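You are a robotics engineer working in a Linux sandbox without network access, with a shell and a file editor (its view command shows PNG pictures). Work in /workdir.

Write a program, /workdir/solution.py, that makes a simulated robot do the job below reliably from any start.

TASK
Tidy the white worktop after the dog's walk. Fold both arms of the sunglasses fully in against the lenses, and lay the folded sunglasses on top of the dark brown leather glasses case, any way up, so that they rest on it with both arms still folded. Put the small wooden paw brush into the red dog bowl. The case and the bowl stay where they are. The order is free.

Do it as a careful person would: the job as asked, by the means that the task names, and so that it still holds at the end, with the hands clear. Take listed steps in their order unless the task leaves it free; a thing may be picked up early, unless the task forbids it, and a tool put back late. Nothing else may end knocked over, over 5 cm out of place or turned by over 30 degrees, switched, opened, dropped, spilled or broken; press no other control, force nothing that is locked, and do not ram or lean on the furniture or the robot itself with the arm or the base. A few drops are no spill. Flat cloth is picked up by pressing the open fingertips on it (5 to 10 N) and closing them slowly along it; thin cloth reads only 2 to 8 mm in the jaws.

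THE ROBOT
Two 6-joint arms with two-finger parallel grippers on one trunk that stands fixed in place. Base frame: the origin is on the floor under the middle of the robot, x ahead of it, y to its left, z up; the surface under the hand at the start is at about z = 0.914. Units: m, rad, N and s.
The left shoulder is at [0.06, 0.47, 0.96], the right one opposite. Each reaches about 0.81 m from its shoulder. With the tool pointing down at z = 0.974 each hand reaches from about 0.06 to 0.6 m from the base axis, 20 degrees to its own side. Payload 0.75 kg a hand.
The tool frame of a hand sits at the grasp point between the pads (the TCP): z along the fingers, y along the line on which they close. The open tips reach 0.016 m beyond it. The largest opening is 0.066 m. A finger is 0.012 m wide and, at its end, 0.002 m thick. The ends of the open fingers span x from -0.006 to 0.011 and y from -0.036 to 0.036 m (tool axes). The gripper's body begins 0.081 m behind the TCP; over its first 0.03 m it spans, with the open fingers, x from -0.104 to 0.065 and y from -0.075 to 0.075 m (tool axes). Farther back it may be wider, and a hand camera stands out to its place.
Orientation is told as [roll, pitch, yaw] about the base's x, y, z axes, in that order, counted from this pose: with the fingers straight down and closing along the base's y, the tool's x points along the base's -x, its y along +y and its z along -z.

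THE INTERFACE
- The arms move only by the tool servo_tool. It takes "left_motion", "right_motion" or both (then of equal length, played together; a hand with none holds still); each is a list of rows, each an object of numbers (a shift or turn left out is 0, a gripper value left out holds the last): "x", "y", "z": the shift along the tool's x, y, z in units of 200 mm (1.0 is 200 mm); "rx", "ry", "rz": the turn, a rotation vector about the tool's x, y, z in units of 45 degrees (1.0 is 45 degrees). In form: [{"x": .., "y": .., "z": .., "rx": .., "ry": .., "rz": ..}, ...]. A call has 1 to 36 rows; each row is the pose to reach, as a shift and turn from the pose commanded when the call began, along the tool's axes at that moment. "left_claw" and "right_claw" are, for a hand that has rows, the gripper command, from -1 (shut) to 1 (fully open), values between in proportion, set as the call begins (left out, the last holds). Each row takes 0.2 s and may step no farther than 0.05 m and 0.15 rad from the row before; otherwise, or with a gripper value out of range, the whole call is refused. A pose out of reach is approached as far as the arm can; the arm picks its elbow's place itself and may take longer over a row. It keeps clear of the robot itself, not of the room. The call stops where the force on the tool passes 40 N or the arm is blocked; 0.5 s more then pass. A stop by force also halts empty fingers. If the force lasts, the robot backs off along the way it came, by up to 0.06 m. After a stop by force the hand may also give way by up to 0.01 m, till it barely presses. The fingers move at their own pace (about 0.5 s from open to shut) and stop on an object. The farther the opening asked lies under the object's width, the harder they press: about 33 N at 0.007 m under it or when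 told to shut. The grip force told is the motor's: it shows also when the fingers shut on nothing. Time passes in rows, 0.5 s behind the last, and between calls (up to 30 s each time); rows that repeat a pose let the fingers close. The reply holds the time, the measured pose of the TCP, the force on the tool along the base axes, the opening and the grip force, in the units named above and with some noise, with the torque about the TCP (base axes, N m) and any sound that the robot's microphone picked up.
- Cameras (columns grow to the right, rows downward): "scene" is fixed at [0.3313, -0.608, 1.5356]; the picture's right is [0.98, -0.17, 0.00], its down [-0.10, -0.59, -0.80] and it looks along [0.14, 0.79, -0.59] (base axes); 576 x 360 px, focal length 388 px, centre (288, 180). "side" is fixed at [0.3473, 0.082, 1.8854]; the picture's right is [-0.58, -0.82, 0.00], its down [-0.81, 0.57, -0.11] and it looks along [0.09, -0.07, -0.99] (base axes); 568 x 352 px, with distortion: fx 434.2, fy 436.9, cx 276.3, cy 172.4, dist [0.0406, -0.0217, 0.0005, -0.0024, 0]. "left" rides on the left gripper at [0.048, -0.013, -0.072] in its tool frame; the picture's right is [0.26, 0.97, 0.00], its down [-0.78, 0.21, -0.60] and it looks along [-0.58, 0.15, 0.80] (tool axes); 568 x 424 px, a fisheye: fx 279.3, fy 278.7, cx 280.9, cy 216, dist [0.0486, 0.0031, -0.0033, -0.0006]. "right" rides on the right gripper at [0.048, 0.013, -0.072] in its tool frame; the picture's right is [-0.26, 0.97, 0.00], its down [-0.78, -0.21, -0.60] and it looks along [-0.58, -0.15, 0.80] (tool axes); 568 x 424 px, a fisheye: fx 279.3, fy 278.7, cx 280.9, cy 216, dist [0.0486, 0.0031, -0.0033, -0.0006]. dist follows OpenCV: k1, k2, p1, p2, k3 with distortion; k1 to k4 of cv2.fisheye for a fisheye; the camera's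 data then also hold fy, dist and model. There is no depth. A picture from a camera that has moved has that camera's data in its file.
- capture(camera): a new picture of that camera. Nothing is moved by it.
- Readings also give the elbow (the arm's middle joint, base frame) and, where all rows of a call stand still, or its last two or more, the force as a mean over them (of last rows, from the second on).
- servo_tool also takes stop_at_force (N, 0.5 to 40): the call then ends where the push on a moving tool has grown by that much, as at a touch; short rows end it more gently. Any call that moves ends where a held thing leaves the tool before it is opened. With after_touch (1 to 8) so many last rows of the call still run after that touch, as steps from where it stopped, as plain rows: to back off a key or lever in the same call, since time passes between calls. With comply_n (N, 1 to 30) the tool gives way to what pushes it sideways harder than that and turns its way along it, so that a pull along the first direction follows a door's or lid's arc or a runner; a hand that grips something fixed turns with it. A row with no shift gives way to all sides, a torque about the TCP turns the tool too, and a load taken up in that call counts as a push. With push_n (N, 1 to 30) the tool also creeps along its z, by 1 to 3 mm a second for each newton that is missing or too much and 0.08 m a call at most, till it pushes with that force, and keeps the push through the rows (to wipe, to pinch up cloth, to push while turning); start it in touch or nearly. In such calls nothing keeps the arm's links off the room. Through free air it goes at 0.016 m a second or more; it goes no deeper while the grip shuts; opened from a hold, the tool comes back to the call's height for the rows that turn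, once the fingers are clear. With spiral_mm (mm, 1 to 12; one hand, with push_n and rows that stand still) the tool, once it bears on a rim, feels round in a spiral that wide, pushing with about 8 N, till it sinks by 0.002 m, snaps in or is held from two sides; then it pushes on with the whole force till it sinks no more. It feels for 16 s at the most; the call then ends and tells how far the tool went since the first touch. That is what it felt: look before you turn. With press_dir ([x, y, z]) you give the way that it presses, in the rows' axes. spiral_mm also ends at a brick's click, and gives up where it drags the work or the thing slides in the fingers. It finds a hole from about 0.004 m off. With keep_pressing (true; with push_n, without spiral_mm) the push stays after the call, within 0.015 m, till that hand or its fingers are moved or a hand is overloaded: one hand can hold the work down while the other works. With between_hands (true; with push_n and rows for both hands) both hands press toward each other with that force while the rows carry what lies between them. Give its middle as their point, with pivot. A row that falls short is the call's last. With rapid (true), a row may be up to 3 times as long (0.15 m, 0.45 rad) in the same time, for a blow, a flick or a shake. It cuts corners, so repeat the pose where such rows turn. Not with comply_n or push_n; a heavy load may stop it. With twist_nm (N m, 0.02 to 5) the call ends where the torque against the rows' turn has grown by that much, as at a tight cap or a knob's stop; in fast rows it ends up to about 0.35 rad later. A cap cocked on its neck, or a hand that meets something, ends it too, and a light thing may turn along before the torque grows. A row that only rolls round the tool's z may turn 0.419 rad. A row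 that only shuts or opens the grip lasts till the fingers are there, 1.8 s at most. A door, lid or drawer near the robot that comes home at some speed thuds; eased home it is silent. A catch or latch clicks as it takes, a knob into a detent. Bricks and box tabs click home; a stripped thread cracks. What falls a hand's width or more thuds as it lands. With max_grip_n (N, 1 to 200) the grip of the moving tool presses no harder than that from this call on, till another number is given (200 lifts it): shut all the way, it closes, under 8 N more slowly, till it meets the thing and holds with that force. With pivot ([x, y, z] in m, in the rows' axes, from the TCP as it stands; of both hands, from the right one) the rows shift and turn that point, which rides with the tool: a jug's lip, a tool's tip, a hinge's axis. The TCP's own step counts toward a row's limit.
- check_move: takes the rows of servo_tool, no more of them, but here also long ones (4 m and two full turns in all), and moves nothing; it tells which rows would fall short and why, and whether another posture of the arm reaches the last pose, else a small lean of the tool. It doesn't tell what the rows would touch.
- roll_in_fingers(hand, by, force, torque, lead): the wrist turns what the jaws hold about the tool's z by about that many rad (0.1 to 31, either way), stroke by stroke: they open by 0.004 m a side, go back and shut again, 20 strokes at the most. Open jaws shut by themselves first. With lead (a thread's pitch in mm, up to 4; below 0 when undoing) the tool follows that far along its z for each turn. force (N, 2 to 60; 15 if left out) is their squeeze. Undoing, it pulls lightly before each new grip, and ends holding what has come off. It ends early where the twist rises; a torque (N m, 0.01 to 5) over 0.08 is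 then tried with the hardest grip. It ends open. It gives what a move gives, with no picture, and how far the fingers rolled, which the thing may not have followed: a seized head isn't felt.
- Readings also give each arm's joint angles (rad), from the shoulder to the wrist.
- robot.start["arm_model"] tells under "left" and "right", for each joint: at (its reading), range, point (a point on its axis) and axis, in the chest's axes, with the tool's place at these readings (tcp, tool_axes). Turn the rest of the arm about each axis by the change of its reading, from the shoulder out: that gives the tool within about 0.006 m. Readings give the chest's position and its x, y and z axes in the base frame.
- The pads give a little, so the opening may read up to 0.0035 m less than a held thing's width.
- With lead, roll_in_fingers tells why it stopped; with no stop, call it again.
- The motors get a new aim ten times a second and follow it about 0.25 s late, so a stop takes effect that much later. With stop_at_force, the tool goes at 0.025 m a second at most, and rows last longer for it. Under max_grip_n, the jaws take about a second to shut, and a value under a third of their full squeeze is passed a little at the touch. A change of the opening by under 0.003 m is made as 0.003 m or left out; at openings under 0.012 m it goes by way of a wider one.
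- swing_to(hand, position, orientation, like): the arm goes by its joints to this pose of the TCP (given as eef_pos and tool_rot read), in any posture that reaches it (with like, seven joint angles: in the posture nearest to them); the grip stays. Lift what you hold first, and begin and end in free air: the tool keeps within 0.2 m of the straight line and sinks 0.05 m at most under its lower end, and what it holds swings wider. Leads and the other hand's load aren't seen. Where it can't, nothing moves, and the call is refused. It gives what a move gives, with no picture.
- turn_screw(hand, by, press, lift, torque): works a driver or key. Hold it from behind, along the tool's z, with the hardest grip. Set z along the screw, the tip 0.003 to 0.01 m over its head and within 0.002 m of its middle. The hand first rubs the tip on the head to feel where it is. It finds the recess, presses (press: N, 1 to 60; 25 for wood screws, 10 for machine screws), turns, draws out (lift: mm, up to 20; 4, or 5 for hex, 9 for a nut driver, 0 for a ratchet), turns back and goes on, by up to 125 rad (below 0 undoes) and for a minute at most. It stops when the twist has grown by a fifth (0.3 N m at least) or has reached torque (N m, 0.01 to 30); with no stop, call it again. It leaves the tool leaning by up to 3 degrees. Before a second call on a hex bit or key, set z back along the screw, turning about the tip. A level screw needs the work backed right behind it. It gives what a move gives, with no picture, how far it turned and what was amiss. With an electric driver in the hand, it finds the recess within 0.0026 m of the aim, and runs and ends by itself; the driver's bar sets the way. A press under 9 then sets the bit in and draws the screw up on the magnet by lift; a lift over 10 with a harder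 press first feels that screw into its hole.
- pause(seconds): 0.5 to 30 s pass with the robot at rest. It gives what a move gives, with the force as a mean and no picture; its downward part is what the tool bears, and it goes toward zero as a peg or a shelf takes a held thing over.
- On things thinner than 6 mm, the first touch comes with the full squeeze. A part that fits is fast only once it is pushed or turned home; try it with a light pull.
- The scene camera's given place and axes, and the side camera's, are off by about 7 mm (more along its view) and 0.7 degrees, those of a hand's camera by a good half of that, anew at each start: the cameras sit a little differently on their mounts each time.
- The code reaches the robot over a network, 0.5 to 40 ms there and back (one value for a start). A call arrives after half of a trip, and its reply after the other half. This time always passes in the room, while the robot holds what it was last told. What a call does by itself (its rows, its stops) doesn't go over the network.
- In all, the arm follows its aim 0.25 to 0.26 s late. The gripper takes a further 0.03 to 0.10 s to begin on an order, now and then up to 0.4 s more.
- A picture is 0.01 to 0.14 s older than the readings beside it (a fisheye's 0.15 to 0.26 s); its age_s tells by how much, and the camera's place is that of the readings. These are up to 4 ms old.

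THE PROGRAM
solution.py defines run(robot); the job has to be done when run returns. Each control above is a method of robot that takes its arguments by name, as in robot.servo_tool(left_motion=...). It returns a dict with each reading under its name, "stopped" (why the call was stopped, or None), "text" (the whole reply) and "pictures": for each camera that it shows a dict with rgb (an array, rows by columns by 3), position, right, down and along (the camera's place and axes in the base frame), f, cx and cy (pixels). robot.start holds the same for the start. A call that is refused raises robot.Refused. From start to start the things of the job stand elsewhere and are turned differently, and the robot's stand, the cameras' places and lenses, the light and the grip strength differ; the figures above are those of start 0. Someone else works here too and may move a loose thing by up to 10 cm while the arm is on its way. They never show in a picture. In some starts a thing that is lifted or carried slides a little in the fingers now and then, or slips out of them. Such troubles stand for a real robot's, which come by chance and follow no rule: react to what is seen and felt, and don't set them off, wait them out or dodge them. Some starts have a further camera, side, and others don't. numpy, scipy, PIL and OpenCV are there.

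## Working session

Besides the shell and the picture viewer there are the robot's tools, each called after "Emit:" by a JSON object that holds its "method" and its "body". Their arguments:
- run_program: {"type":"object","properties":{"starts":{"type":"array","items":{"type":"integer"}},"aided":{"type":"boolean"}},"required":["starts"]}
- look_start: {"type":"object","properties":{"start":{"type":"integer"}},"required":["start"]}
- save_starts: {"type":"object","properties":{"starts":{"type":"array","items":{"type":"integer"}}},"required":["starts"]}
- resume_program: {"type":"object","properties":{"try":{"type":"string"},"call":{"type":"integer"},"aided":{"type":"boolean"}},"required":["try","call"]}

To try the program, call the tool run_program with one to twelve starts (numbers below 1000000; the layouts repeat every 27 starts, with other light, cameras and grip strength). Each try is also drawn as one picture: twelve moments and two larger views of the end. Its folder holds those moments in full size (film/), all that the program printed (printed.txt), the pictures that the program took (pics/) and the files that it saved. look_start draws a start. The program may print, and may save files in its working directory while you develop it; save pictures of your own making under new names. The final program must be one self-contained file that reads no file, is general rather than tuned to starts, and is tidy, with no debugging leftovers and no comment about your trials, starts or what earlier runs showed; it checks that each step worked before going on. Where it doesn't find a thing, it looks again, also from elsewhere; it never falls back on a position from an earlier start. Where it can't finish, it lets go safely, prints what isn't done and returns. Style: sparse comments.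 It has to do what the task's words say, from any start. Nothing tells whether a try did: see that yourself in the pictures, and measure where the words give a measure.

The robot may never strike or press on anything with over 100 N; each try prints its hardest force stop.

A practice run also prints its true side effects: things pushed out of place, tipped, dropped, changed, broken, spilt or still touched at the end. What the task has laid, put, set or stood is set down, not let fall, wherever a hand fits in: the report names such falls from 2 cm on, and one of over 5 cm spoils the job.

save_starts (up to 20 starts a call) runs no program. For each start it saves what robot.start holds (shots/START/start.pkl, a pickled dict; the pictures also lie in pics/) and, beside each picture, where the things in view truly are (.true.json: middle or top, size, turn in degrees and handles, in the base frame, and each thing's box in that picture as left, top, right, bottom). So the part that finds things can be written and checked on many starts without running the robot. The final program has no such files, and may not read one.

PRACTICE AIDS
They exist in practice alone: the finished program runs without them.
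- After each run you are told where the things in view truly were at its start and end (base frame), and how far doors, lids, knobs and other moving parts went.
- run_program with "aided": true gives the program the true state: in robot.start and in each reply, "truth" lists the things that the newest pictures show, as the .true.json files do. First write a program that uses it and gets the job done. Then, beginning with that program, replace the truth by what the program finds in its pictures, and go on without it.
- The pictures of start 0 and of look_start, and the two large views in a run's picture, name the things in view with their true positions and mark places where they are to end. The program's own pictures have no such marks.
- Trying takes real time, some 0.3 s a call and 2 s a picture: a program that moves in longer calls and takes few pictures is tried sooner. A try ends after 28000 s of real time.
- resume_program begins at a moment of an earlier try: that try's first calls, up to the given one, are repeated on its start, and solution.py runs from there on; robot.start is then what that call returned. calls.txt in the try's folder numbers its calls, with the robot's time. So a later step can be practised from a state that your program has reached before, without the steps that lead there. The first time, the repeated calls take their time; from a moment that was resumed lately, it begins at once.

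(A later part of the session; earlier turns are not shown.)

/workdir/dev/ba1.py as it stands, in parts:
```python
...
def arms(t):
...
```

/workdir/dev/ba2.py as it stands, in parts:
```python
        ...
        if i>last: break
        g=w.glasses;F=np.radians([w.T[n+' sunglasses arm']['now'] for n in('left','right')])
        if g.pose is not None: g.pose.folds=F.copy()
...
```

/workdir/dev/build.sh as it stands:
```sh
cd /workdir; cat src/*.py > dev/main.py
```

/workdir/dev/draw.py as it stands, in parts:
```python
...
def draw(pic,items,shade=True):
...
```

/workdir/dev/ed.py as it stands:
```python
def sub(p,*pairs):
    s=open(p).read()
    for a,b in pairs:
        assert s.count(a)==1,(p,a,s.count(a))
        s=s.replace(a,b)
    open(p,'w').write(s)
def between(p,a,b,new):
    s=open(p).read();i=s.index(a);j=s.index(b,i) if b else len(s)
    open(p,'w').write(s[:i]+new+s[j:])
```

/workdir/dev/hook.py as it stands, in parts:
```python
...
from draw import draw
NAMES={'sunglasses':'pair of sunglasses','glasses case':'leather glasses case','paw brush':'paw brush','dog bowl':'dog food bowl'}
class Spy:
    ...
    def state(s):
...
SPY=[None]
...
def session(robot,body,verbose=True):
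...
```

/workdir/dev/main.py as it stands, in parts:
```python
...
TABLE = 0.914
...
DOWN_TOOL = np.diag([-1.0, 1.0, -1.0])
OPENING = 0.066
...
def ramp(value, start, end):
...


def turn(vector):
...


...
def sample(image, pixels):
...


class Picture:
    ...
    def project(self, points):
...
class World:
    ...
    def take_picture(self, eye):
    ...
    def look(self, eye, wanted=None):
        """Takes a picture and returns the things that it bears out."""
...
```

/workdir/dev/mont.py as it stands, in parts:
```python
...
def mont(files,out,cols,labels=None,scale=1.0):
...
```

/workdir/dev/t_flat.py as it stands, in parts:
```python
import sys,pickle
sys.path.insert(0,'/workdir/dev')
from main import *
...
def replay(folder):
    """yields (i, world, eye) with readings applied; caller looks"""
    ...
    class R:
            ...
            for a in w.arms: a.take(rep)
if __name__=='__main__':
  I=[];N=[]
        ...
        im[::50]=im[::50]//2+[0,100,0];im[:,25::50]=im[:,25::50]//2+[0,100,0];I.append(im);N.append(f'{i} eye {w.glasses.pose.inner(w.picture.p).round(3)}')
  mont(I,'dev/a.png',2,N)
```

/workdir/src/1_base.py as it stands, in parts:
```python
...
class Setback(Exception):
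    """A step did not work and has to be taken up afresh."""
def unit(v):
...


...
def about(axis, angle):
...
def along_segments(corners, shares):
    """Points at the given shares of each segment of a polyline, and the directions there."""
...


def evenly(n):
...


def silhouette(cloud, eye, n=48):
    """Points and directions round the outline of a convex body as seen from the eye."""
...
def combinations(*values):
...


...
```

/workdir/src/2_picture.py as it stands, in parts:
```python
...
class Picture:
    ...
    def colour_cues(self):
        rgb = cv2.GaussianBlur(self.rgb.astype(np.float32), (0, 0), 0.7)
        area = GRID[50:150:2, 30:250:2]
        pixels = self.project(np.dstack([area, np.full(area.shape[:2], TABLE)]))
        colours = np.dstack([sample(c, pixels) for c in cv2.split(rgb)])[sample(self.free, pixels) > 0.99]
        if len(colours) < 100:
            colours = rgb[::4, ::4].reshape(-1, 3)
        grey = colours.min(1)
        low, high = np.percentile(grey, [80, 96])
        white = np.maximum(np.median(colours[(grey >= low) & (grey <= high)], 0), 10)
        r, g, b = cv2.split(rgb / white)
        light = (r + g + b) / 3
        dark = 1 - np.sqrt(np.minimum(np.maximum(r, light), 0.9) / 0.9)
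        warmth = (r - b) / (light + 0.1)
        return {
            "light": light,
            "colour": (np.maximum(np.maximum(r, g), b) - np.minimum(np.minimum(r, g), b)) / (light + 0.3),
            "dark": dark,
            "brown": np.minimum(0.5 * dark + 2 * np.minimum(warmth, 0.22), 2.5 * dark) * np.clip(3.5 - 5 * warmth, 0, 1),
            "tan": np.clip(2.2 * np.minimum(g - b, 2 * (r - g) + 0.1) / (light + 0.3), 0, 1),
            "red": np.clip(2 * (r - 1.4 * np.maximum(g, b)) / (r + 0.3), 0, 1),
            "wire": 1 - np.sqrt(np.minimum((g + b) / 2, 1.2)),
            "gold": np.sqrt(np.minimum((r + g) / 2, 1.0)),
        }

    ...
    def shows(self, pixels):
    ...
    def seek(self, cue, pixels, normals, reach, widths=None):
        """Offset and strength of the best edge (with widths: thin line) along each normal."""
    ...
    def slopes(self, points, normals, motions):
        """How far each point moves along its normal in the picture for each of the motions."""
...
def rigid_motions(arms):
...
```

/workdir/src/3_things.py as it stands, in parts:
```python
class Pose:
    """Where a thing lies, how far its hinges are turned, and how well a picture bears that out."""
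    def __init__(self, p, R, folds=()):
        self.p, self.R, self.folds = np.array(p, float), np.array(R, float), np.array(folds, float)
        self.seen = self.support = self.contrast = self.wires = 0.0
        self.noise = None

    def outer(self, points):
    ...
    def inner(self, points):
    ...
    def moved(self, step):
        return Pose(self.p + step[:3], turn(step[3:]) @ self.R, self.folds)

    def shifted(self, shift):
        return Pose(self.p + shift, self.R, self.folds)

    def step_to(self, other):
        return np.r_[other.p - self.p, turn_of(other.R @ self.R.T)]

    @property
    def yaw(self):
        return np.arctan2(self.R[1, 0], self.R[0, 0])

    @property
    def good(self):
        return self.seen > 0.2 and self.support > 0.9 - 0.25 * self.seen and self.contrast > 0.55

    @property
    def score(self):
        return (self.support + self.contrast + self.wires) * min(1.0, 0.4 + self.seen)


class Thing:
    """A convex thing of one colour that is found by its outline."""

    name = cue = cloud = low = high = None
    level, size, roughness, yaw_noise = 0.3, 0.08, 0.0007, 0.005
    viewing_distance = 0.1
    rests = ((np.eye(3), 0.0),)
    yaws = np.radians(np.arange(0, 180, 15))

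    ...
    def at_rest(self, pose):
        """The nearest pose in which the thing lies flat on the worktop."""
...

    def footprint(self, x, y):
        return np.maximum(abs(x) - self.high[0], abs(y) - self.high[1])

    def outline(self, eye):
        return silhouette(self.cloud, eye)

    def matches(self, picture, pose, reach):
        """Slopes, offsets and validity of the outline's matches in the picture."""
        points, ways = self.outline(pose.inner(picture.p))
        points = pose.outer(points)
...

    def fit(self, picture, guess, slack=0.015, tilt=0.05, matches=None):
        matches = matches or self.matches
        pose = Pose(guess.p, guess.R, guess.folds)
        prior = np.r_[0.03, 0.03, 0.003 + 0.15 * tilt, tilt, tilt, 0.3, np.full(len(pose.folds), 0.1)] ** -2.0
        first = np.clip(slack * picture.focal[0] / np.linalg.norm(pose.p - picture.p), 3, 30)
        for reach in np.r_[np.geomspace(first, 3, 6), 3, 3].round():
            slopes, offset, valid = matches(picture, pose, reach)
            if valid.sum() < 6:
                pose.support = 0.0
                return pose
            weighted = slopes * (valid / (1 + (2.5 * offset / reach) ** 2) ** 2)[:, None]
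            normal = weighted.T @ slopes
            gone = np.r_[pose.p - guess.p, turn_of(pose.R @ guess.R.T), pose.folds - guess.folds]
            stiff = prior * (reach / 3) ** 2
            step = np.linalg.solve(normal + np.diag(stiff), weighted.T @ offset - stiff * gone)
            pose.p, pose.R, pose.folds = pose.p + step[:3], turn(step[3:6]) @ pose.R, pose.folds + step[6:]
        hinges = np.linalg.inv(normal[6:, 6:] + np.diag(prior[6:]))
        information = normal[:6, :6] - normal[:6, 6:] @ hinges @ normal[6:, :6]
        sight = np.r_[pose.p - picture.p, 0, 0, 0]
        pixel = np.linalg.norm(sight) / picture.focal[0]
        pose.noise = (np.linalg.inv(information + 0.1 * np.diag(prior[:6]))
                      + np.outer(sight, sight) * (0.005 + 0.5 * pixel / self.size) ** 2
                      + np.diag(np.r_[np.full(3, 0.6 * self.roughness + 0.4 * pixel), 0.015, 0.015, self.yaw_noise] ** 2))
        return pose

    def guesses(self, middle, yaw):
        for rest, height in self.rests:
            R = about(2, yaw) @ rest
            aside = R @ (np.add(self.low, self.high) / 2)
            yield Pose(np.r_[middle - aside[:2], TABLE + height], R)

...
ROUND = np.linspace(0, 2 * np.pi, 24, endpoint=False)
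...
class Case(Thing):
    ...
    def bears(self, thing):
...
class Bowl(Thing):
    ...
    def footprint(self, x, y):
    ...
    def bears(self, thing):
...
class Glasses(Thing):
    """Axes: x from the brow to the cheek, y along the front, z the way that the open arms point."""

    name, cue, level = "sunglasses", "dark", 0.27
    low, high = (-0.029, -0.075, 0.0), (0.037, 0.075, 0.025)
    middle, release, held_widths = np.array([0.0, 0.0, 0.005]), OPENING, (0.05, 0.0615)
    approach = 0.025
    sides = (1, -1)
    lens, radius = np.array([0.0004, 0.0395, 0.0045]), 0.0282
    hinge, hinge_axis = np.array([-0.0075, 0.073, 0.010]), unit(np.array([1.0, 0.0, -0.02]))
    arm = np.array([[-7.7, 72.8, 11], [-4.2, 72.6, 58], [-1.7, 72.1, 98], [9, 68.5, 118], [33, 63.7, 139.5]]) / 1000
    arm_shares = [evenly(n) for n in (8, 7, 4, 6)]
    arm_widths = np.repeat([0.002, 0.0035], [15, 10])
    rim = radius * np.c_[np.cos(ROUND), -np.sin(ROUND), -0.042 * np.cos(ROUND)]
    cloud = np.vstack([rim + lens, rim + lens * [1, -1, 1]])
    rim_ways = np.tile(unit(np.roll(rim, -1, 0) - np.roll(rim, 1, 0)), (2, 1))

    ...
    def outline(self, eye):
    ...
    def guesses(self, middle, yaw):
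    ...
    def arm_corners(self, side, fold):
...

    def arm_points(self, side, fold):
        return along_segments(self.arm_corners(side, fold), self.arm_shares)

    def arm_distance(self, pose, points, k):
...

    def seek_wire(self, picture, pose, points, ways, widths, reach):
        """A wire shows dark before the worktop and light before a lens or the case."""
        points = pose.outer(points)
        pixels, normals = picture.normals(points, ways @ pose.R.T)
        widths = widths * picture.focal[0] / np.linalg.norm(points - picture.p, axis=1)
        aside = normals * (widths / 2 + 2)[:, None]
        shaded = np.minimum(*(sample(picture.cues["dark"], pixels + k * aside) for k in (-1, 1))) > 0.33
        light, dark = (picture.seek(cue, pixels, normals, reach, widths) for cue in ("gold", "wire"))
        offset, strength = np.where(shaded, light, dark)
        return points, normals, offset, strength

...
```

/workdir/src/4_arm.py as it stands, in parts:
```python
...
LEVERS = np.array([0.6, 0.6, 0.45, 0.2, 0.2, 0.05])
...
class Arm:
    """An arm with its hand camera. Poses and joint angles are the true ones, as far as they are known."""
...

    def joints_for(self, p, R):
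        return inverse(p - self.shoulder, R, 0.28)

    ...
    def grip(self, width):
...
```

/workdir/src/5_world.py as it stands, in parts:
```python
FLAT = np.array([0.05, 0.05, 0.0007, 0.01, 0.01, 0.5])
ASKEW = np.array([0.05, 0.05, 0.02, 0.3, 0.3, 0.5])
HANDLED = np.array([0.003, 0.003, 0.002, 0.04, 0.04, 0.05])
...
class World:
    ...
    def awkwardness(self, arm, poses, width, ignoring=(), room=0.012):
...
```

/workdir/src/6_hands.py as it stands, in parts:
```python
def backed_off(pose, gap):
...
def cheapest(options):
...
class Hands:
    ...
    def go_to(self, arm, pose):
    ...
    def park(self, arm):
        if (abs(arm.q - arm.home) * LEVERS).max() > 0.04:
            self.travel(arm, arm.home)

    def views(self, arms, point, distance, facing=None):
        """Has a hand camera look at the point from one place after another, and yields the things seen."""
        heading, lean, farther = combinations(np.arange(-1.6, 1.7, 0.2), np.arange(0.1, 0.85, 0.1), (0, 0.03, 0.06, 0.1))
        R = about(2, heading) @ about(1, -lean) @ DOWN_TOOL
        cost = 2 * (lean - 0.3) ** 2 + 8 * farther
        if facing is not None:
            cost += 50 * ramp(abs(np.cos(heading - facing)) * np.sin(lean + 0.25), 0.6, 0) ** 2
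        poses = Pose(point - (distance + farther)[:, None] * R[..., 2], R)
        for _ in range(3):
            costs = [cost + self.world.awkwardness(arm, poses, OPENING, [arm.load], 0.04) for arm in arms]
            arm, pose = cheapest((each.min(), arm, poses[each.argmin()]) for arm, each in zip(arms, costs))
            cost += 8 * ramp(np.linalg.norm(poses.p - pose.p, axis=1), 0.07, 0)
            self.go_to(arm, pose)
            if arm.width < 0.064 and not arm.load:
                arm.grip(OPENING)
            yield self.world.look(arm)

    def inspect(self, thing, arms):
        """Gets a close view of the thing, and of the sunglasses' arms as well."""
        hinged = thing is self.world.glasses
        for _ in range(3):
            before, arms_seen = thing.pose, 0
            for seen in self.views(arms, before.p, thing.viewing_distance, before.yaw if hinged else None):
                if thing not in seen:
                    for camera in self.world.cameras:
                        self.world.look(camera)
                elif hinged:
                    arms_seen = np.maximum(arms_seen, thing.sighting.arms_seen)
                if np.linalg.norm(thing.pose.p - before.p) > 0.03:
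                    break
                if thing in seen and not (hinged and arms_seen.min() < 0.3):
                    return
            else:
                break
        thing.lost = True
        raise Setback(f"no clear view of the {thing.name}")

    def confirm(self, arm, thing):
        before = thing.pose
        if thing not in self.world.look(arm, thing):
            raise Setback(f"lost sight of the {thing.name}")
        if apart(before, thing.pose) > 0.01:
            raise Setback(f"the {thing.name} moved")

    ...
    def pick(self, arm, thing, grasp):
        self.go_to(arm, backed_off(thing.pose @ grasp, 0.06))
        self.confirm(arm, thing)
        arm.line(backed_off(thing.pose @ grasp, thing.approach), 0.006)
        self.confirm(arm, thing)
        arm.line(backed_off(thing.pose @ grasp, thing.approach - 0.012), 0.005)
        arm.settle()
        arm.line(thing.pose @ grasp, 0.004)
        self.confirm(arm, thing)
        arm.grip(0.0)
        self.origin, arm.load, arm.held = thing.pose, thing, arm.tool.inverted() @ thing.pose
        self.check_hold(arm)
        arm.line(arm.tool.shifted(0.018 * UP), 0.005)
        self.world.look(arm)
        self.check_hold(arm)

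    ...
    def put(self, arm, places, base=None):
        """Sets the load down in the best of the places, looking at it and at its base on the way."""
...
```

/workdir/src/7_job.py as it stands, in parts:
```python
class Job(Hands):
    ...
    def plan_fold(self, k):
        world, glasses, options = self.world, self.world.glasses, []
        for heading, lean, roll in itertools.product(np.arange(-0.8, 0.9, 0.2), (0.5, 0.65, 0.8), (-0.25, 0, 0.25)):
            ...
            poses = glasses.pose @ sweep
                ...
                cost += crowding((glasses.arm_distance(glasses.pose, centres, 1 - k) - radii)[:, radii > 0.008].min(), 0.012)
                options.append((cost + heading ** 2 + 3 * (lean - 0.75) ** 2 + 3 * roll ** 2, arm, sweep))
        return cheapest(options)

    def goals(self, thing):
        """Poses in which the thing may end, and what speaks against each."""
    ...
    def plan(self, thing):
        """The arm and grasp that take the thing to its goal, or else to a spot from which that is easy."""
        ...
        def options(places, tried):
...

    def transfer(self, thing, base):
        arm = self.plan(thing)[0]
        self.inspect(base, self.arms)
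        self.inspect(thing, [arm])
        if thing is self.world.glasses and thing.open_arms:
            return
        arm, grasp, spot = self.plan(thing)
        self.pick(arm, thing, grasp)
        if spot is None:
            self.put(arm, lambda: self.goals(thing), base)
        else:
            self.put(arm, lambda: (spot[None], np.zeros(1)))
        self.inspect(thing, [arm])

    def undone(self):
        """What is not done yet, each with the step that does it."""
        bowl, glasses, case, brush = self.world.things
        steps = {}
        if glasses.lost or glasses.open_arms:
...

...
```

```bash
cd /workdir && python - <<'EOF'
import sys;sys.path.insert(0,'/workdir/dev')
from ed import *
p='src/3_things.py'
between(p,"    lens, radius = np.array([0.0004","    def footprint(self, x, y):\n        return np.hypot(x, abs(y)",'''    lens, radius = np.array([0.0005, 0.0395, 0.004]), 0.0281
    hinge, hinge_axis = np.array([-0.0075, 0.073, 0.010]), unit(np.array([1.0, 0.0, -0.02]))
    arm = np.array([[-7.5, 73, 10], [-1.8, 72.3, 97], [9, 68.5, 118], [33, 63.7, 139.5]]) / 1000
    bridge = np.array([[-9.8, 12, 3.4], [-13.4, 6, 2], [-13.4, -6, 2], [-9.8, -12, 3.4]]) / 1000
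    rim = radius * np.c_[np.cos(ROUND), -np.sin(ROUND), -0.036 * np.cos(ROUND)]
    cloud = np.vstack([rim + lens, rim + lens * [1, -1, 1]])
    rim_ways = np.tile(unit(np.roll(rim, -1, 0) - np.roll(rim, 1, 0)), (2, 1))
    front = np.concatenate([(cloud, rim_ways), along_segments(bridge, [evenly(2)] * 3)], 1)

''')
sub(p,('''    def guesses(self, middle, yaw):
        return [Pose(np.r_[middle, TABLE], about(2, yaw + half), (0, 0)) for half in (0, np.pi)]
''','''    def guesses(self, middle, yaw):
        folds = (0, 0) if self.pose is None else self.pose.folds
        return [Pose(np.r_[middle, TABLE], about(2, yaw + half), folds) for half in (0, np.pi)]
'''),
('''    def arm_points(self, side, fold):
        return along_segments(self.arm_corners(side, fold), self.arm_shares)
''','''    def arm_wire(self, side, fold):
        return np.array(along_segments(self.arm_corners(side, fold), [evenly(14) ** 1.3]))
'''))
between(p,"    def seek_wire(self",None,'''    def seek_wire(self, picture, pose, wire, reach):
        points = pose.outer(wire[0])
        pixels, normals = picture.normals(points, wire[1] @ pose.R.T)
        scale = picture.focal[0] / np.linalg.norm(points - picture.p, axis=1)
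        offset, strength = picture.seek("tan", pixels, normals, reach, 0.0022 * scale)
        fitting = (strength > 0.03) / (1 + (offset / (0.6 + 0.0007 * scale)) ** 4)
        return points, normals, offset, strength > 0.04, fitting, picture.shows(pixels)

    def matches(self, picture, pose, reach):
        """From afar the dark lenses are matched, from near by the golden wire."""
        if not picture.fisheye:
            return super().matches(picture, pose, reach)
        wires = [self.front, *map(self.arm_wire, self.sides, pose.folds)]
        front, *arms = np.repeat(np.eye(3, dtype=bool), [wire.shape[1] for wire in wires], 1)
        points, normals, offset, valid, fitting, shown = self.seek_wire(picture, pose, np.hstack(wires), reach)
        swings = [np.cross(side * pose.R @ self.hinge_axis, points - pose.outer(self.hinge * [1, side, 1])) * arm[:, None]
                  for side, arm in zip(self.sides, arms)]
        pose.support, *pose.arms_seen = (fitting[part].sum() / max(shown[part].sum(), 5) for part in (front, *arms))
        pose.seen, pose.contrast = shown[front].mean(), 0.6 + 0.5 * fitting[len(self.cloud):].mean()
        return picture.slopes(points, normals, np.vstack([rigid_motions(points - pose.p), swings])), offset, valid

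    def fit(self, picture, guess, slack=0.015, tilt=0.05):
        pose = super().fit(picture, guess, slack, tilt)
        if picture.fisheye and pose.support > 0.4:
            folds = np.radians(np.arange(-1, 89))
            for k, side in enumerate(self.sides):
                wires = np.hstack([self.arm_wire(side, fold) for fold in folds])
                fitting, shown = np.reshape(self.seek_wire(picture, pose, wires, 3)[4:], (2, len(folds), -1)).sum(2)
                evidence = fitting / (shown + 3)
                pose.folds[k] = folds[evidence.argmax()] if evidence.max() > 0.4 else guess.folds[k]
            pose = super().fit(picture, pose, 0.002, tilt)
        pose.arms_seen = np.array(pose.arms_seen) * (abs(unit(pose.inner(picture.p))[0]) > 0.3)
        pose.folds = np.where(pose.arms_seen > 0.6, pose.folds, guess.folds)
        return pose
''')
sub(p,("def fit(self, picture, guess, slack=0.015, tilt=0.05, matches=None):\n        matches = matches or self.matches\n","def fit(self, picture, guess, slack=0.015, tilt=0.05):\n"),
("slopes, offset, valid = matches(picture","slopes, offset, valid = self.matches(picture"),
("self.seen = self.support = self.contrast = self.wires = 0.0\n        self.noise = None","self.seen = self.support = self.contrast = 0.0\n        self.arms_seen, self.noise = np.zeros(2), None"),
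("self.support + self.contrast + self.wires","self.support + self.contrast"))
sub('src/2_picture.py',('''            "wire": 1 - np.sqrt(np.minimum((g + b) / 2, 1.2)),
            "gold": np.sqrt(np.minimum((r + g) / 2, 1.0)),
''',''))
sub('src/6_hands.py',("arms_seen.min() < 0.3","arms_seen.min() < 0.6"))
EOF
sh dev/build.sh; cat dev/draw.py
cat > dev/t_rep.py <<'EOF'
"""replay logged pictures through the current World; RUN[:first-last] ; montage of the range"""
import sys,time
sys.path.insert(0,'/workdir/dev')
from t_flat import *
from draw import draw
I=[];N=[]
for arg in sys.argv[1:]:
  f,_,sel=arg.partition(':');a,_,b=sel.partition('-');a=int(a or 0);b=int(b or 999)
  for i,w,e in replay(f):
    if i>b: break
    g=w.glasses;t=time.time();seen=w.look(e,g);t=time.time()-t
    if i<a: continue
    s=g.sighting;T=w.T.get('pair of sunglasses')
    tr=[w.T[n+' sunglasses arm']['now'] for n in('left','right')] if T else ''
    print(i,e.name,''.join(x.name[-1] for x in seen),f'{t:.1f}s d{np.linalg.norm(g.pose.p-w.picture.p):.2f}',*([f'seen {s.seen:.2f} sup {s.support:.2f}',s.arms_seen.round(2),np.degrees(g.pose.folds).round(1),tr,((g.pose.p-(T['centre'] if T else 0))*1e3).round(),round(np.degrees(g.pose.yaw))] if g in seen else [g.missed]))
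    I.append(draw(w.picture,[(x,x.pose,(0,255,0) if x in seen else (255,0,255)) for x in w.things],False));N.append(f'{f} {i}')
if len(I)<=24: mont(I,'dev/a.png',min(3,len(I)) if len(I)<10 else 4,N,1 if len(I)<10 else .75)
EOF
python dev/t_rep.py 013_start25:0-50 013_start9:0-92
```

```text
import numpy as np, cv2
def draw(pic,items,shade=True):
    im=pic.rgb.copy()
    if shade: im[pic.free<.5]=(im[pic.free<.5]*0.7+[0,0,50]).astype(np.uint8)
    for t,pose,col in items:
        if pose is None: continue
        P=[t.outline(pose.inner(pic.p))[0]]
        if len(pose.folds): P+=[t.arm_points(s,f)[0] for s,f in zip(t.sides,pose.folds)]
        for p in pic.project(pose.outer(np.vstack(P))): cv2.circle(im,(int(round(p[0])),int(round(p[1]))),1,col,-1)
    return im
5 scene lseh 0.6s d1.01 seen 1.00 sup 0.98 [0. 0.] [0. 0.] [0.0, 0.0] [13.  7. -3.] -1Traceback (most recent call last):
  File "/workdir/dev/t_rep.py", line 16, in <module>
    I.append(draw(w.picture,[(x,x.pose,(0,255,0) if x in seen else (255,0,255)) for x in w.things],False));N.append(f'{f} {i}')
             ~~~~^^^^^^^^^^^^^^^^^^^^^^^^^^^^^^^^^^^^^^^^^^^^^^^^^^^^^^^^^^^^^^^^^^^^^^^^^^^^^^^^^^^^^^^^
  File "/workdir/dev/draw.py", line 8, in draw
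    if len(pose.folds): P+=[t.arm_points(s,f)[0] for s,f in zip(t.sides,pose.folds)]
                            ^^^^^^^^^^^^
AttributeError: 'Glasses' object has no attribute 'arm_points'. Did you mean: 'arm_corners'?
```

```bash
cd /workdir && sed -i 's/arm_points/arm_wire/' dev/draw.py && python dev/t_rep.py 013_start25:0-42 013_start9:26-92 013_start6:82-100
```

```text
5 scene lseh 0.6s d1.01 seen 1.00 sup 0.98 [0. 0.] [0. 0.] [0.0, 0.0] [13.  7. -3.] -1
6 side lseh 0.1s d0.96 seen 1.00 sup 1.00 [0. 0.] [0. 0.] [0.0, 0.0] [ 7.  2. -3.] -1
8 right sh 0.1s d0.17 seen 1.00 sup 0.98 [1. 1.] [1.1 1.2] [0.0, 0.0] [ 1.  4. -3.] -1
10 right seh 0.1s d0.23 seen 1.00 sup 0.96 [1. 1.] [1.8 0.1] [0.0, 0.0] [-1.  5. -3.] -1
13 left sh 0.1s d0.19 seen 0.98 sup 0.94 [1. 1.] [0.6 0.7] [0.0, 0.0] [-1.  2. -3.] -1
15 left sh 0.1s d0.24 seen 1.00 sup 0.91 [1. 1.] [-0.1  0.6] [0.0, 0.0] [-0.  1. -3.] -1
17 left lsh 0.1s d0.28 seen 1.00 sup 0.99 [1. 1.] [0.  0.1] [0.0, 0.0] [-1.  1. -3.] -1
20 left sh 0.1s d0.16 seen 0.72 sup 0.92 [1. 0.] [-0.2  0.1] [0.0, 0.0] [ 0.  1. -3.] -1
26 left sh 0.1s d0.18 seen 1.00 sup 0.92 [1. 1.] [85.4  1.2] [85.4, 0.0] [ 1.  2. -3.] -1
28 left sh 0.1s d0.24 seen 1.00 sup 0.95 [1. 1.] [85.6  1. ] [85.4, 0.0] [ 1.  2. -3.] -1
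32 right s 0.1s d0.16 seen 0.65 sup 0.91 [0.8  0.99] [85.6 -0.5] [85.4, 0.0] [ 1.  2. -3.] -1
35 right sh 0.1s d0.17 seen 1.00 sup 0.96 [1. 1.] [85.4  1.3] [85.4, 0.0] [ 1.  2. -3.] -1
37 right seh 0.1s d0.23 seen 1.00 sup 0.89 [0.99 1.  ] [85.3 -0. ] [85.4, 0.0] [ 1.  2. -3.] -1
40 right s 0.1s d0.16 seen 0.61 sup 0.76 [0.8  0.99] [85.6 -0.8] [85.4, 0.0] [ 1.  2. -3.] -1
27 right s 0.1s d0.16 seen 0.56 sup 0.78 [1. 1.] [85.6 -0. ] [85.5, 0.0] [-6. -1. -3.] -2
33 right s 0.1s d0.19 seen 0.96 sup 0.89 [0.77 0.96] [88.6 82. ] [87.0, 81.7] [-4. -2. -3.] -2
36 left lh 0.2s d0.44 True
38 left sh 0.1s d0.27 seen 0.83 sup 0.86 [0. 0.] [88.6 82. ] [87.0, 81.7] [-4. -1. -3.] -2
40 left sh 0.1s d0.30 seen 1.00 sup 0.67 [0.83 0.72] [85.9 81.3] [87.0, 81.7] [-4. -1. -3.] -2
42 left sh 0.1s d0.28 seen 1.00 sup 0.67 [0.75 0.82] [87.1 82.3] [87.0, 81.7] [-4. -1. -3.] -2
46 left h 0.0s d0.27 False
49 left h 0.5s d0.27 True
51 left l 0.4s d0.45 True
54 left l 0.0s d0.43 True
60 left l 0.2s d0.41 True
62 left e 0.5s d0.30 True
64 left s 0.2s d0.18 seen 1.00 sup 0.89 [0.99 0.9 ] [87.3 82.1] [87.0, 81.7] [-4. -1. -3.] -2
66 left s 0.2s d0.14 seen 0.81 sup 0.92 [0. 0.] [87.3 82.1] [87.0, 81.7] [-3. -1. -3.] -2
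68 left s 0.1s d0.10 seen 0.78 sup 0.90 [0.97 0.93] [86.3 81.3] [87.0, 81.7] [-3. -1. -3.] -2
75 left s 0.1s d0.08 seen 0.72 sup 0.80 [1.   0.98] [87.  81.7] [87.0, 81.7] [-3. -1. -3.] -2
78 left  0.3s d0.10 True
84 left e 0.4s d0.31 True
86 left e 0.2s d0.22 True
87 scene le 0.4s d1.47 True
88 side l 0.4s d1.48 True
90 left e 0.4s d0.30 True
91 scene le 0.4s d1.47 True
92 side lse 0.4s d1.48 seen 1.00 sup 0.83 [0. 0.] [87.  81.7] [87.0, 81.8] [ -1.   4. -21.] 44
82 right s 0.3s d0.12 seen 0.94 sup 0.92 [0. 0.] [87.  82.1] [87.0, 81.8] [ 4.  5. -2.] 2
84 right e 0.4s d0.22 True
87 right e 0.4s d0.21 True
92 right e 0.0s d0.32 True
93 scene le 0.4s d0.98 True
94 side le 0.4s d0.93 True
96 right e 0.4s d0.40 True
97 scene le 0.4s d0.98 True
98 side le 0.4s d0.93 True
100 right e 0.4s d0.16 True
```

```bash
cd /workdir && cat >> src/3_things.py <<'EOF'

    def search(self, picture):
        """If they do not lie flat on the worktop, a hand camera's picture is searched for them in any posture."""
        found = super().search(picture)
        if found or not picture.fisheye or self.pose is None or np.linalg.norm(self.pose.p - picture.p) > 0.3:
            return found
        gold = cv2.morphologyEx(cv2.blur(picture.cues["tan"], (3, 3)), cv2.MORPH_TOPHAT, np.ones((11, 11)))
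        gold = (gold > 0.07) & (gold > 0.6 * cv2.dilate(gold, np.ones((7, 7)))) & (picture.free > 0)
        gaps = cv2.distanceTransform(np.uint8(~gold), cv2.DIST_L2, 3)
        wire = np.vstack([self.front[0], *(arm[0, ::2] for arm in map(self.arm_wire, self.sides, self.pose.folds))])
        scale = picture.focal[0] / np.linalg.norm(self.pose.p - picture.p)
        rng, n = np.random.default_rng(0), 40000
        p = np.c_[rng.normal(self.pose.p[:2], 0.03, (5 * n, 2)), TABLE + rng.uniform(0, 0.06, 5 * n)]
        p = p[np.argsort(-sample(np.exp(-gaps / 20), picture.project(p)))[:n]]
        yaw, pitch, roll = rng.normal(0, [0.8, 0.25, 0.6], (n, 3)).T
        R = about(2, self.pose.yaw + yaw) @ about(0, pitch) @ about(1, roll + np.pi * (np.arange(n) % 3 == 0))
        for blur, kept in ((0.006, 300), (0.005, 300), (0.004, 150), (0.003, 80), (0.002, 40), (0.0015, 20), (0.001, 8)):
            near = np.where(picture.free > 0, 1 / (1 + (gaps / (blur * scale)) ** 2), 0.5).astype(np.float32)
            score = sample(near, picture.project(p[..., None, :] + wire @ R.swapaxes(-1, -2)).reshape(-1, len(wire), 2))
            facing = abs((unit(picture.p - p) * R[..., 2]).sum(-1))
            score = (score.mean(1).reshape(facing.shape) - 0.6 * ramp(facing, 0.7, 0) ** 2).reshape(len(p), -1)
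            best = np.argsort(-score.max(1))[:kept]
            p, R = (each.reshape(score.shape + each.shape[facing.ndim:])[best, score[best].argmax(1)] for each in (p, R))
            if blur > 0.001:
                steps = rng.normal(0, blur * np.array([0.7, 0.7, 0.7, 30, 30, 15]), (kept, 9000 // kept, 6))
                steps *= np.linspace(0, 1, steps.shape[1])[:, None] ** 0.5
                p, R = p[:, None] + steps[..., :3], turn(steps[..., 3:].reshape(-1, 3)).reshape(kept, -1, 3, 3) @ R[:, None]
        found = [self.fit(picture, Pose(*each, self.pose.folds), 0.005, 0.3) for each in zip(p, R)]
        self.tried = found
        return sorted((pose for pose in found if pose.good), key=lambda pose: -pose.score)
EOF
sh dev/build.sh
cat > dev/t_ann.py <<'EOF'
import sys,time
sys.path.insert(0,'/workdir/dev')
from t_flat import *
from draw import draw
import main
def true_pose(T):
    l,r=(T[n+' sunglasses arm'] for n in('left','right'));c=np.array(T['pair of sunglasses']['centre'])
    y=unit(np.array(l['pivot'])-r['pivot']);m=(np.array(l['pivot'])+r['pivot'])/2
    x=unit(np.array(l['axis'])) if 'axis' in l else None
    x=unit(x-y*(x@y));R=np.c_[x,y,np.cross(x,y)]
    if (m-c)@R[:,2]<0 and (m-c)@R[:,0]>0: R=R@np.diag([-1,1,-1])
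    return Pose(m-R@(Glasses.hinge*[1,0,1]),R,np.radians([l['now'],r['now']]))
if __name__=='__main__':
 I=[];N=[];rng=np.random.default_rng(1)
 Thing.search0=Thing.search
 for arg in sys.argv[1:]:
  f,_,sel=arg.partition(':');a,_,b=sel.partition('-');a=int(a or 0);b=int(b or 999)
  for i,w,e in replay(f):
    if i>b: break
    g=w.glasses
    if i<20: Thing.search=Thing.search0;w.look(e)
    if i<a or e not in w.arms: continue
    P=w.take_picture(e);T=true_pose(w.T);Thing.search=lambda s,p:[]
    if np.linalg.norm(T.p-P.p)>.3 or P.shows(P.project(T.outer(g.cloud))).mean()<.6: continue
    g.pose=g.at_rest(T).moved(rng.normal(0,[.02,.02,0,0,0,.5]));t=time.time();F=g.search(P);t=time.time()-t
    print(i,f'{t:.1f}s d{np.linalg.norm(T.p-P.p):.2f} face {unit(T.inner(P.p))[2]:.2f}',[(round(float(x.score),2),int(1e3*np.linalg.norm(x.p-T.p)),int(np.degrees(np.linalg.norm(T.step_to(x)[3:])))) for x in F[:6]])
    I.append(draw(P,[(g,F[0] if F else None,(0,255,0))],False));N.append(f'{f} {i}')
 if len(I)<=24: mont(I,'dev/a.png',min(3,len(I)) if len(I)<10 else 4,N,1 if len(I)<10 else .75)
EOF
python -c "
import pickle
L=pickle.load(open('/workdir/runs/013_start9/log.pkl','rb'))
print([t for t in L[84][2]['truth'] if 'sungl' in t['name']][::2])"; python dev/t_ann.py 013_start9:26 013_start6:30
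```

```text
[{'name': 'left sunglasses arm', 'centre': [0.361, 0.029, 0.943], 'moves': 'turns', 'axis': [0.7, 0.68, 0.23], 'pivot': [0.303, 0.072, 0.956], 'now': 87.0, 'shut_open': [0.0, 87.0]}, {'name': 'pair of sunglasses', 'centre': [0.361, 0.031, 0.935], 'size': [0.137, 0.008, 0.058], 'yaw': -43.0, 'tilt': 104, 'foot_top_z': [0.908, 0.961]}]Traceback (most recent call last):
  File "/workdir/dev/t_ann.py", line 25, in <module>
    g.pose=g.at_rest(T).moved(rng.normal(0,[.02,.02,0,0,0,.5]));t=time.time();F=g.search(P);t=time.time()-t
                                                                                ~~~~~~~~^^^
  File "/workdir/dev/main.py", line 589, in search
    p = p[np.argsort(-sample(np.exp(-gaps / 20), picture.project(p)))[:n]]
                      ~~~~~~^^^^^^^^^^^^^^^^^^^^^^^^^^^^^^^^^^^^^^^^
  File "/workdir/dev/main.py", line 127, in sample
    out = cv2.remap(image, flat[..., 0], flat[..., 1], cv2.INTER_LINEAR)
cv2.error: OpenCV(4.12.0) /io/opencv/modules/imgproc/src/imgwarp.cpp:1713: error: (-215:Assertion failed) dst.cols < SHRT_MAX && dst.rows < SHRT_MAX && src.cols < SHRT_MAX && src.rows < SHRT_MAX in function 'remap'
```

```bash
cd /workdir && python - <<'EOF'
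import sys;sys.path.insert(0,'/workdir/dev')
from ed import *
between('src/3_things.py','''    def search(self, picture):
        """If they do not lie''',None,'''    def search(self, picture):
        found = super().search(picture)
        if not found and picture.fisheye and self.pose is not None and np.linalg.norm(self.pose.p - picture.p) < 0.3:
            found = ranked(self.fit(picture, guess, 0.005, 0.3) for guess in self.tumbled_guesses(picture))
        return found

    def tumbled_guesses(self, picture, n=30000):
        """Breeds poses, any way up and near the last known one, in which the frame covers golden lines."""
        gold = cv2.morphologyEx(cv2.blur(picture.cues["tan"], (3, 3)), cv2.MORPH_TOPHAT, np.ones((11, 11)))
        gold = (gold > 0.07) & (gold > 0.6 * cv2.dilate(gold, np.ones((7, 7)))) & (picture.free > 0)
        gaps = cv2.distanceTransform(np.uint8(~gold), cv2.DIST_L2, 3)
        gaps *= np.linalg.norm(self.pose.p - picture.p) / picture.focal[0]
        wire = np.vstack([self.front[0], *(arm[0, ::2] for arm in map(self.arm_wire, self.sides, self.pose.folds))])
        rng, family = np.random.default_rng(0), np.arange(n)
        yaw, pitch, roll = rng.normal(0, [0.7, 0.25, 0.6], (n, 3)).T
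        p = np.c_[rng.normal(self.pose.p[:2], 0.025, (n, 2)), TABLE + rng.uniform(0, 0.055, n)]
        R = about(2, self.pose.yaw + yaw) @ about(0, pitch) @ about(1, roll + np.pi * (family % 3 == 0))
        for blur, kept in zip(np.geomspace(0.007, 0.0015, 9), (600, 400, 300, 200, 120, 70, 40, 20, 10)):
            cover = np.float32(np.where(picture.free, 1 / (1 + (2 * gaps / blur) ** 2), 0.4))
            score = sample(cover, picture.project(p[:, None] + wire @ R.swapaxes(1, 2))).mean(1)
            order = np.argsort(0.6 * ramp(abs((unit(picture.p - p) * R[..., 2]).sum(1)), 0.7, 0) ** 2 - score)
            best = order[np.sort(np.unique(family[order], return_index=True)[1])[:kept]]
            poses, family = Pose(p[best], R[best], self.pose.folds), best.repeat(9000 // kept)
            steps = rng.normal(0, blur * np.array([1, 1, 1, 35, 35, 25]), (len(family), 6)) * rng.random((len(family), 1))
            p, R = p[family] + steps[:, :3], turn(steps[:, 3:]) @ R[family]
        return poses
''')
sub('src/3_things.py',("        return sorted((pose for pose in found if pose.good), key=lambda pose: -pose.score)\n","        return ranked(found)\n"),
("class Thing:",'''def ranked(poses):
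    return sorted((pose for pose in poses if pose.good), key=lambda pose: -pose.score)


class Thing:'''))
sub('dev/t_ann.py',("    if (m-c)@R[:,2]<0 and (m-c)@R[:,0]>0: R=R@np.diag([-1,1,-1])\n",""))
EOF
sh dev/build.sh; python dev/t_ann.py 013_start9:26 013_start6:30
```

```text
27 0.8s d0.16 face 0.61 [(1.58, 5, 2), (1.58, 5, 2), (1.58, 5, 2), (1.58, 5, 2), (1.58, 5, 2), (1.58, 5, 2)]
33 0.7s d0.19 face 0.77 [(1.94, 3, 2), (1.94, 3, 2), (1.94, 3, 2), (1.94, 3, 2), (1.94, 3, 2), (1.94, 3, 2)]
38 0.7s d0.27 face 0.55 [(1.82, 5, 2), (1.82, 5, 2), (1.82, 5, 2), (1.82, 5, 2), (1.82, 5, 2), (1.82, 5, 2)]
40 0.0s d0.29 face 0.56 []
42 0.0s d0.28 face 0.51 []
46 0.8s d0.26 face 0.40 [(1.6, 12, 3), (1.6, 12, 3), (1.6, 12, 3), (1.6, 12, 3), (1.6, 12, 3), (1.59, 11, 3)]
49 0.0s d0.27 face 0.46 []
64 0.7s d0.18 face 0.74 [(1.97, 2, 1), (1.97, 2, 1), (1.97, 2, 1), (1.97, 2, 1), (1.97, 2, 1), (1.97, 2, 1)]
66 0.7s d0.14 face 0.84 [(1.88, 5, 2), (1.88, 5, 2), (1.88, 5, 2), (1.88, 5, 2), (1.88, 5, 2), (1.88, 5, 2)]
68 0.8s d0.10 face 0.82 [(1.87, 5, 2), (1.87, 5, 2), (1.87, 5, 2), (1.87, 5, 2), (1.86, 5, 2), (1.86, 5, 2)]
75 0.7s d0.08 face 0.78 [(1.77, 6, 2), (1.77, 6, 2), (1.77, 6, 2), (1.77, 6, 2), (1.77, 6, 2), (1.77, 6, 2)]
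78 0.6s d0.08 face 0.78 [(1.79, 6, 2), (1.79, 6, 2), (1.79, 6, 2), (1.79, 6, 2), (1.79, 6, 2), (1.79, 6, 2)]
84 0.7s d0.23 face 0.29 []
86 0.7s d0.16 face 0.69 [(1.94, 2, 2), (1.94, 2, 2), (1.94, 2, 2), (1.94, 2, 2), (1.94, 2, 2), (1.94, 2, 2)]
90 0.7s d0.23 face 0.44 []
94 0.7s d0.26 face 0.77 [(1.86, 1, 2), (1.86, 1, 2), (1.86, 1, 2), (1.86, 1, 2), (1.86, 1, 2), (1.86, 1, 2)]
101 0.7s d0.17 face 0.83 [(1.93, 4, 2), (1.93, 4, 2), (1.93, 4, 2), (1.93, 4, 2), (1.93, 4, 2), (1.93, 4, 2)]
105 0.7s d0.23 face 0.86 [(1.94, 3, 3), (1.94, 3, 3), (1.94, 3, 3), (1.94, 3, 3), (1.94, 3, 3), (1.94, 3, 3)]
109 0.7s d0.23 face 0.64 [(1.9, 5, 1), (1.9, 5, 1), (1.9, 5, 1), (1.9, 5, 1), (1.9, 5, 1), (1.9, 5, 1)]
116 0.7s d0.17 face 0.83 [(1.99, 5, 2), (1.99, 5, 2), (1.99, 5, 2), (1.99, 5, 2), (1.99, 5, 2), (1.99, 5, 2)]
120 0.7s d0.23 face 0.86 [(1.96, 3, 3), (1.96, 3, 3), (1.96, 3, 3), (1.96, 3, 3), (1.96, 3, 3), (1.96, 3, 3)]
124 0.8s d0.23 face 0.64 [(1.85, 4, 1), (1.85, 4, 1), (1.84, 4, 1), (1.84, 4, 1), (1.84, 4, 1), (1.84, 4, 1)]
131 0.6s d0.23 face 0.31 []
133 0.7s d0.17 face 0.65 [(1.9, 4, 2), (1.9, 4, 2), (1.9, 4, 2), (1.9, 4, 2), (1.9, 4, 2), (1.9, 4, 2)]
138 0.6s d0.21 face 0.08 []
143 0.7s d0.26 face 0.76 [(1.8, 2, 1), (1.8, 2, 1), (1.8, 2, 1), (1.8, 2, 1), (1.8, 2, 1), (1.8, 2, 1)]
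34 0.6s d0.17 face 0.79 [(1.95, 4, 1), (1.95, 4, 1), (1.95, 4, 1), (1.95, 4, 1), (1.95, 4, 1), (1.95, 4, 1)]
41 0.5s d0.28 face 0.55 [(1.78, 7, 1), (1.78, 7, 1), (1.78, 7, 1), (1.78, 7, 1), (1.78, 7, 1), (1.78, 7, 1)]
43 0.6s d0.26 face 0.50 [(1.79, 7, 2), (1.79, 7, 2), (1.79, 7, 2), (1.79, 7, 2), (1.78, 7, 2), (1.78, 7, 2)]
48 0.5s d0.23 face 0.39 []
51 0.6s d0.24 face 0.46 []
68 0.6s d0.17 face 0.78 [(1.93, 3, 1), (1.93, 3, 1), (1.93, 3, 1), (1.93, 3, 1), (1.93, 3, 1), (1.93, 3, 1)]
70 0.6s d0.17 face 0.73 [(1.99, 4, 1), (1.99, 4, 1), (1.99, 4, 1), (1.99, 4, 1), (1.99, 4, 1), (1.99, 4, 1)]
72 0.7s d0.14 face 0.66 [(2.0, 4, 1), (2.0, 4, 1), (2.0, 4, 1), (2.0, 4, 1), (2.0, 4, 1), (2.0, 4, 1)]
79 0.7s d0.12 face 0.58 [(1.99, 4, 1), (1.99, 4, 1), (1.99, 4, 1), (1.99, 4, 1), (1.99, 4, 1), (1.99, 4, 1)]
82 0.7s d0.12 face 0.59 [(2.0, 5, 1), (2.0, 5, 1), (2.0, 5, 1), (2.0, 5, 1), (2.0, 5, 1), (2.0, 5, 1)]
84 0.7s d0.12 face 0.56 [(1.94, 2, 1), (1.94, 2, 1), (1.93, 2, 2), (1.93, 2, 2), (1.92, 2, 2), (1.92, 2, 2)]
87 0.7s d0.12 face 0.53 [(1.93, 2, 2), (1.93, 2, 2), (1.93, 2, 2), (1.93, 2, 2), (1.93, 2, 2), (1.93, 2, 2)]
92 0.7s d0.17 face 0.56 [(1.82, 2, 2), (1.82, 2, 2), (1.82, 2, 2), (1.82, 2, 2), (1.82, 2, 2), (1.82, 2, 2)]
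96 0.8s d0.27 face 0.56 [(1.73, 2, 1), (1.73, 2, 1), (1.73, 2, 1), (1.71, 2, 1), (1.71, 2, 1), (1.71, 2, 1)]
100 0.7s d0.17 face 0.48 [(1.71, 1, 2), (1.71, 1, 2), (1.71, 1, 2), (1.71, 1, 2), (1.71, 1, 2), (1.71, 1, 2)]
112 0.0s d0.28 face 0.92 []
126 0.0s d0.28 face 0.92 []
140 0.0s d0.28 face 0.92 []
154 0.0s d0.28 face 0.92 []
168 0.0s d0.28 face 0.92 []
```

```bash
cd /workdir && df -h . | tail -1; python - <<'EOF'
import sys;sys.path.insert(0,'/workdir/dev')
from ed import *
sub('src/3_things.py',("picture.p) < 0.3:","picture.p) < 0.35:"),("70, 40, 20, 10)","70, 40, 15, 4)"),
('''    def outline(self, eye):
        return silhouette(self.cloud, eye)
''','''    def outline(self, eye):
        return silhouette(self.cloud, eye)

    def view_costs(self, eyes):
        return 0.0
'''),
('''    def guesses(self, middle, yaw):
        folds''','''    def view_costs(self, eyes):
        """The lenses have to face the camera, and the arms have to show from the side."""
        return 40 * (ramp(abs(unit(self.pose.inner(eyes))[:, ::2]), np.array([0.55, 0.65]), 0) ** 2).sum(1)

    def guesses(self, middle, yaw):
        folds'''),
("    sides = (1, -1)\n","    rests = ((np.eye(3), 0.0), (about(1, np.pi + 0.25), 0.019))\n    sides = (1, -1)\n"))
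sub('src/5_world.py',("0.02, 0.3, 0.3, 0.5","0.025, 0.5, 0.5, 0.5"))
between('src/6_hands.py','    def views(self','    def confirm(self','''    def views(self, arms, point, distance, thing=None):
        """Has a hand camera look at the point from one place after another, and yields the things seen."""
        heading, lean, farther = combinations(np.arange(-1.8, 1.9, 0.2), np.arange(0.0, 0.85, 0.1), (0, 0.03, 0.06, 0.1))
        R = about(2, heading) @ about(1, -lean) @ DOWN_TOOL
        poses = Pose(point - (distance + farther)[:, None] * R[..., 2], R)
        eyes = (poses @ arms[0].mount).p
        cost = 2 * (lean - 0.3) ** 2 + 8 * farther + (thing.view_costs(eyes) if thing else 0)
        for _ in range(3):
            costs = [cost + self.world.awkwardness(arm, poses, OPENING, [arm.load], 0.04) for arm in arms]
            arm, best = cheapest((each.min() + 0.5 * arm.parked, arm, each.argmin()) for arm, each in zip(arms, costs))
            cost += 10 * ramp(np.linalg.norm(eyes - eyes[best], axis=1), 0.12, 0)
            self.go_to(arm, poses[best])
            if arm.width < 0.064 and not arm.load:
                arm.grip(OPENING)
            yield self.world.look(arm)

    def inspect(self, thing, arms):
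        """Gets a close view of the thing, and of the sunglasses' arms as well."""
        for _ in range(3):
            before, unread = thing.pose, np.ones(len(thing.pose.folds), bool)
            for seen in self.views(arms, before.p, thing.viewing_distance, thing):
                if thing not in seen:
                    for camera in self.world.cameras:
                        self.world.look(camera)
                if np.linalg.norm(thing.pose.p - before.p) > 0.04:
                    break
                if thing in seen:
                    unread &= thing.sighting.arms_seen[:len(unread)] < 0.6
                    if not unread.any():
                        return
            else:
                break
        if thing.missed:
            thing.lost = True
            raise Setback(f"no clear view of the {thing.name}")

''')
sub('src/6_hands.py',("        if (abs(arm.q - arm.home) * LEVERS).max() > 0.04:\n","        if not arm.parked:\n"))
sub('src/4_arm.py',('''    def joints_for(self, p, R):''','''    @property
    def parked(self):
        return (abs(self.q - self.home) * LEVERS).max() < 0.04

    def joints_for(self, p, R):'''))
between('src/7_job.py','    def transfer(self','    def undone(self','''    def transfer(self, thing, base):
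        if thing.missed:
            self.inspect(thing, self.arms)
        arm, grasp, spot = self.plan(thing)
        if spot is None:
            self.inspect(base, [arm])
        self.inspect(thing, [arm])
        if base.bears(thing) or thing is self.world.glasses and thing.open_arms:
            return
        arm, grasp, spot = self.plan(thing)
        self.pick(arm, thing, grasp)
        if spot is None:
            self.put(arm, lambda: self.goals(thing), base)
        else:
            self.put(arm, lambda: (spot[None], np.zeros(1)))
        self.inspect(thing, [arm])

''')
sub('src/7_job.py',("options.append((cost + heading ** 2 + 3 * (lean - 0.75) ** 2 + 3 * roll ** 2, arm, sweep))","cost += heading ** 2 + 3 * (lean - 0.75) ** 2 + 3 * roll ** 2 + 0.3 * arm.parked\n                options.append((cost, arm, sweep))"))
sub('src/6_hands.py',('''        self.go_to(arm, backed_off(thing.pose @ grasp, 0.06))
''','''        if arm.width < 0.064:
            arm.grip(OPENING)
        self.go_to(arm, backed_off(thing.pose @ grasp, 0.06))
'''))
EOF
sh dev/build.sh
cat >> dev/hook.py <<'EOF'
def dropper(name,times,lo=.3,hi=.9):
    """practice only: lets the load fall on its way"""
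    f=M.Arm.send;left=[times];M.TRIES=times+3;rng=[None]
    def send(a,commands,**o):
        if rng[0] is None: rng[0]=np.random.default_rng(int(abs(a.read.sum())*1e5))
        if a.load and a.load.name==name and left[0] and len(commands)>10:
            left[0]-=1;n=int(len(commands)*rng[0].uniform(lo,hi))
            f(a,commands[:n]);f(a,commands[n:n+2],**{a.name+'_claw':1.});f(a,commands[n+1:n+2]*2)
            T=SPY[0].T[NAMES[name]];raise M.Setback(f"DROP {n}/{len(commands)} {T['centre']} {T['yaw']} {T['tilt']} {SPY[0].T['left sunglasses arm']['axis']} {SPY[0].state()[:12]}")
        f(a,commands,**o)
    M.Arm.send=send
EOF
cat > solution.py <<'EOF'
import sys
sys.path.insert(0,'/workdir/dev')
from hook import *
dropper('sunglasses',4)
def run(robot): session(robot,M.run)
EOF
```

```text
/dev/vda        252G  2.3G   79G   3% /
```

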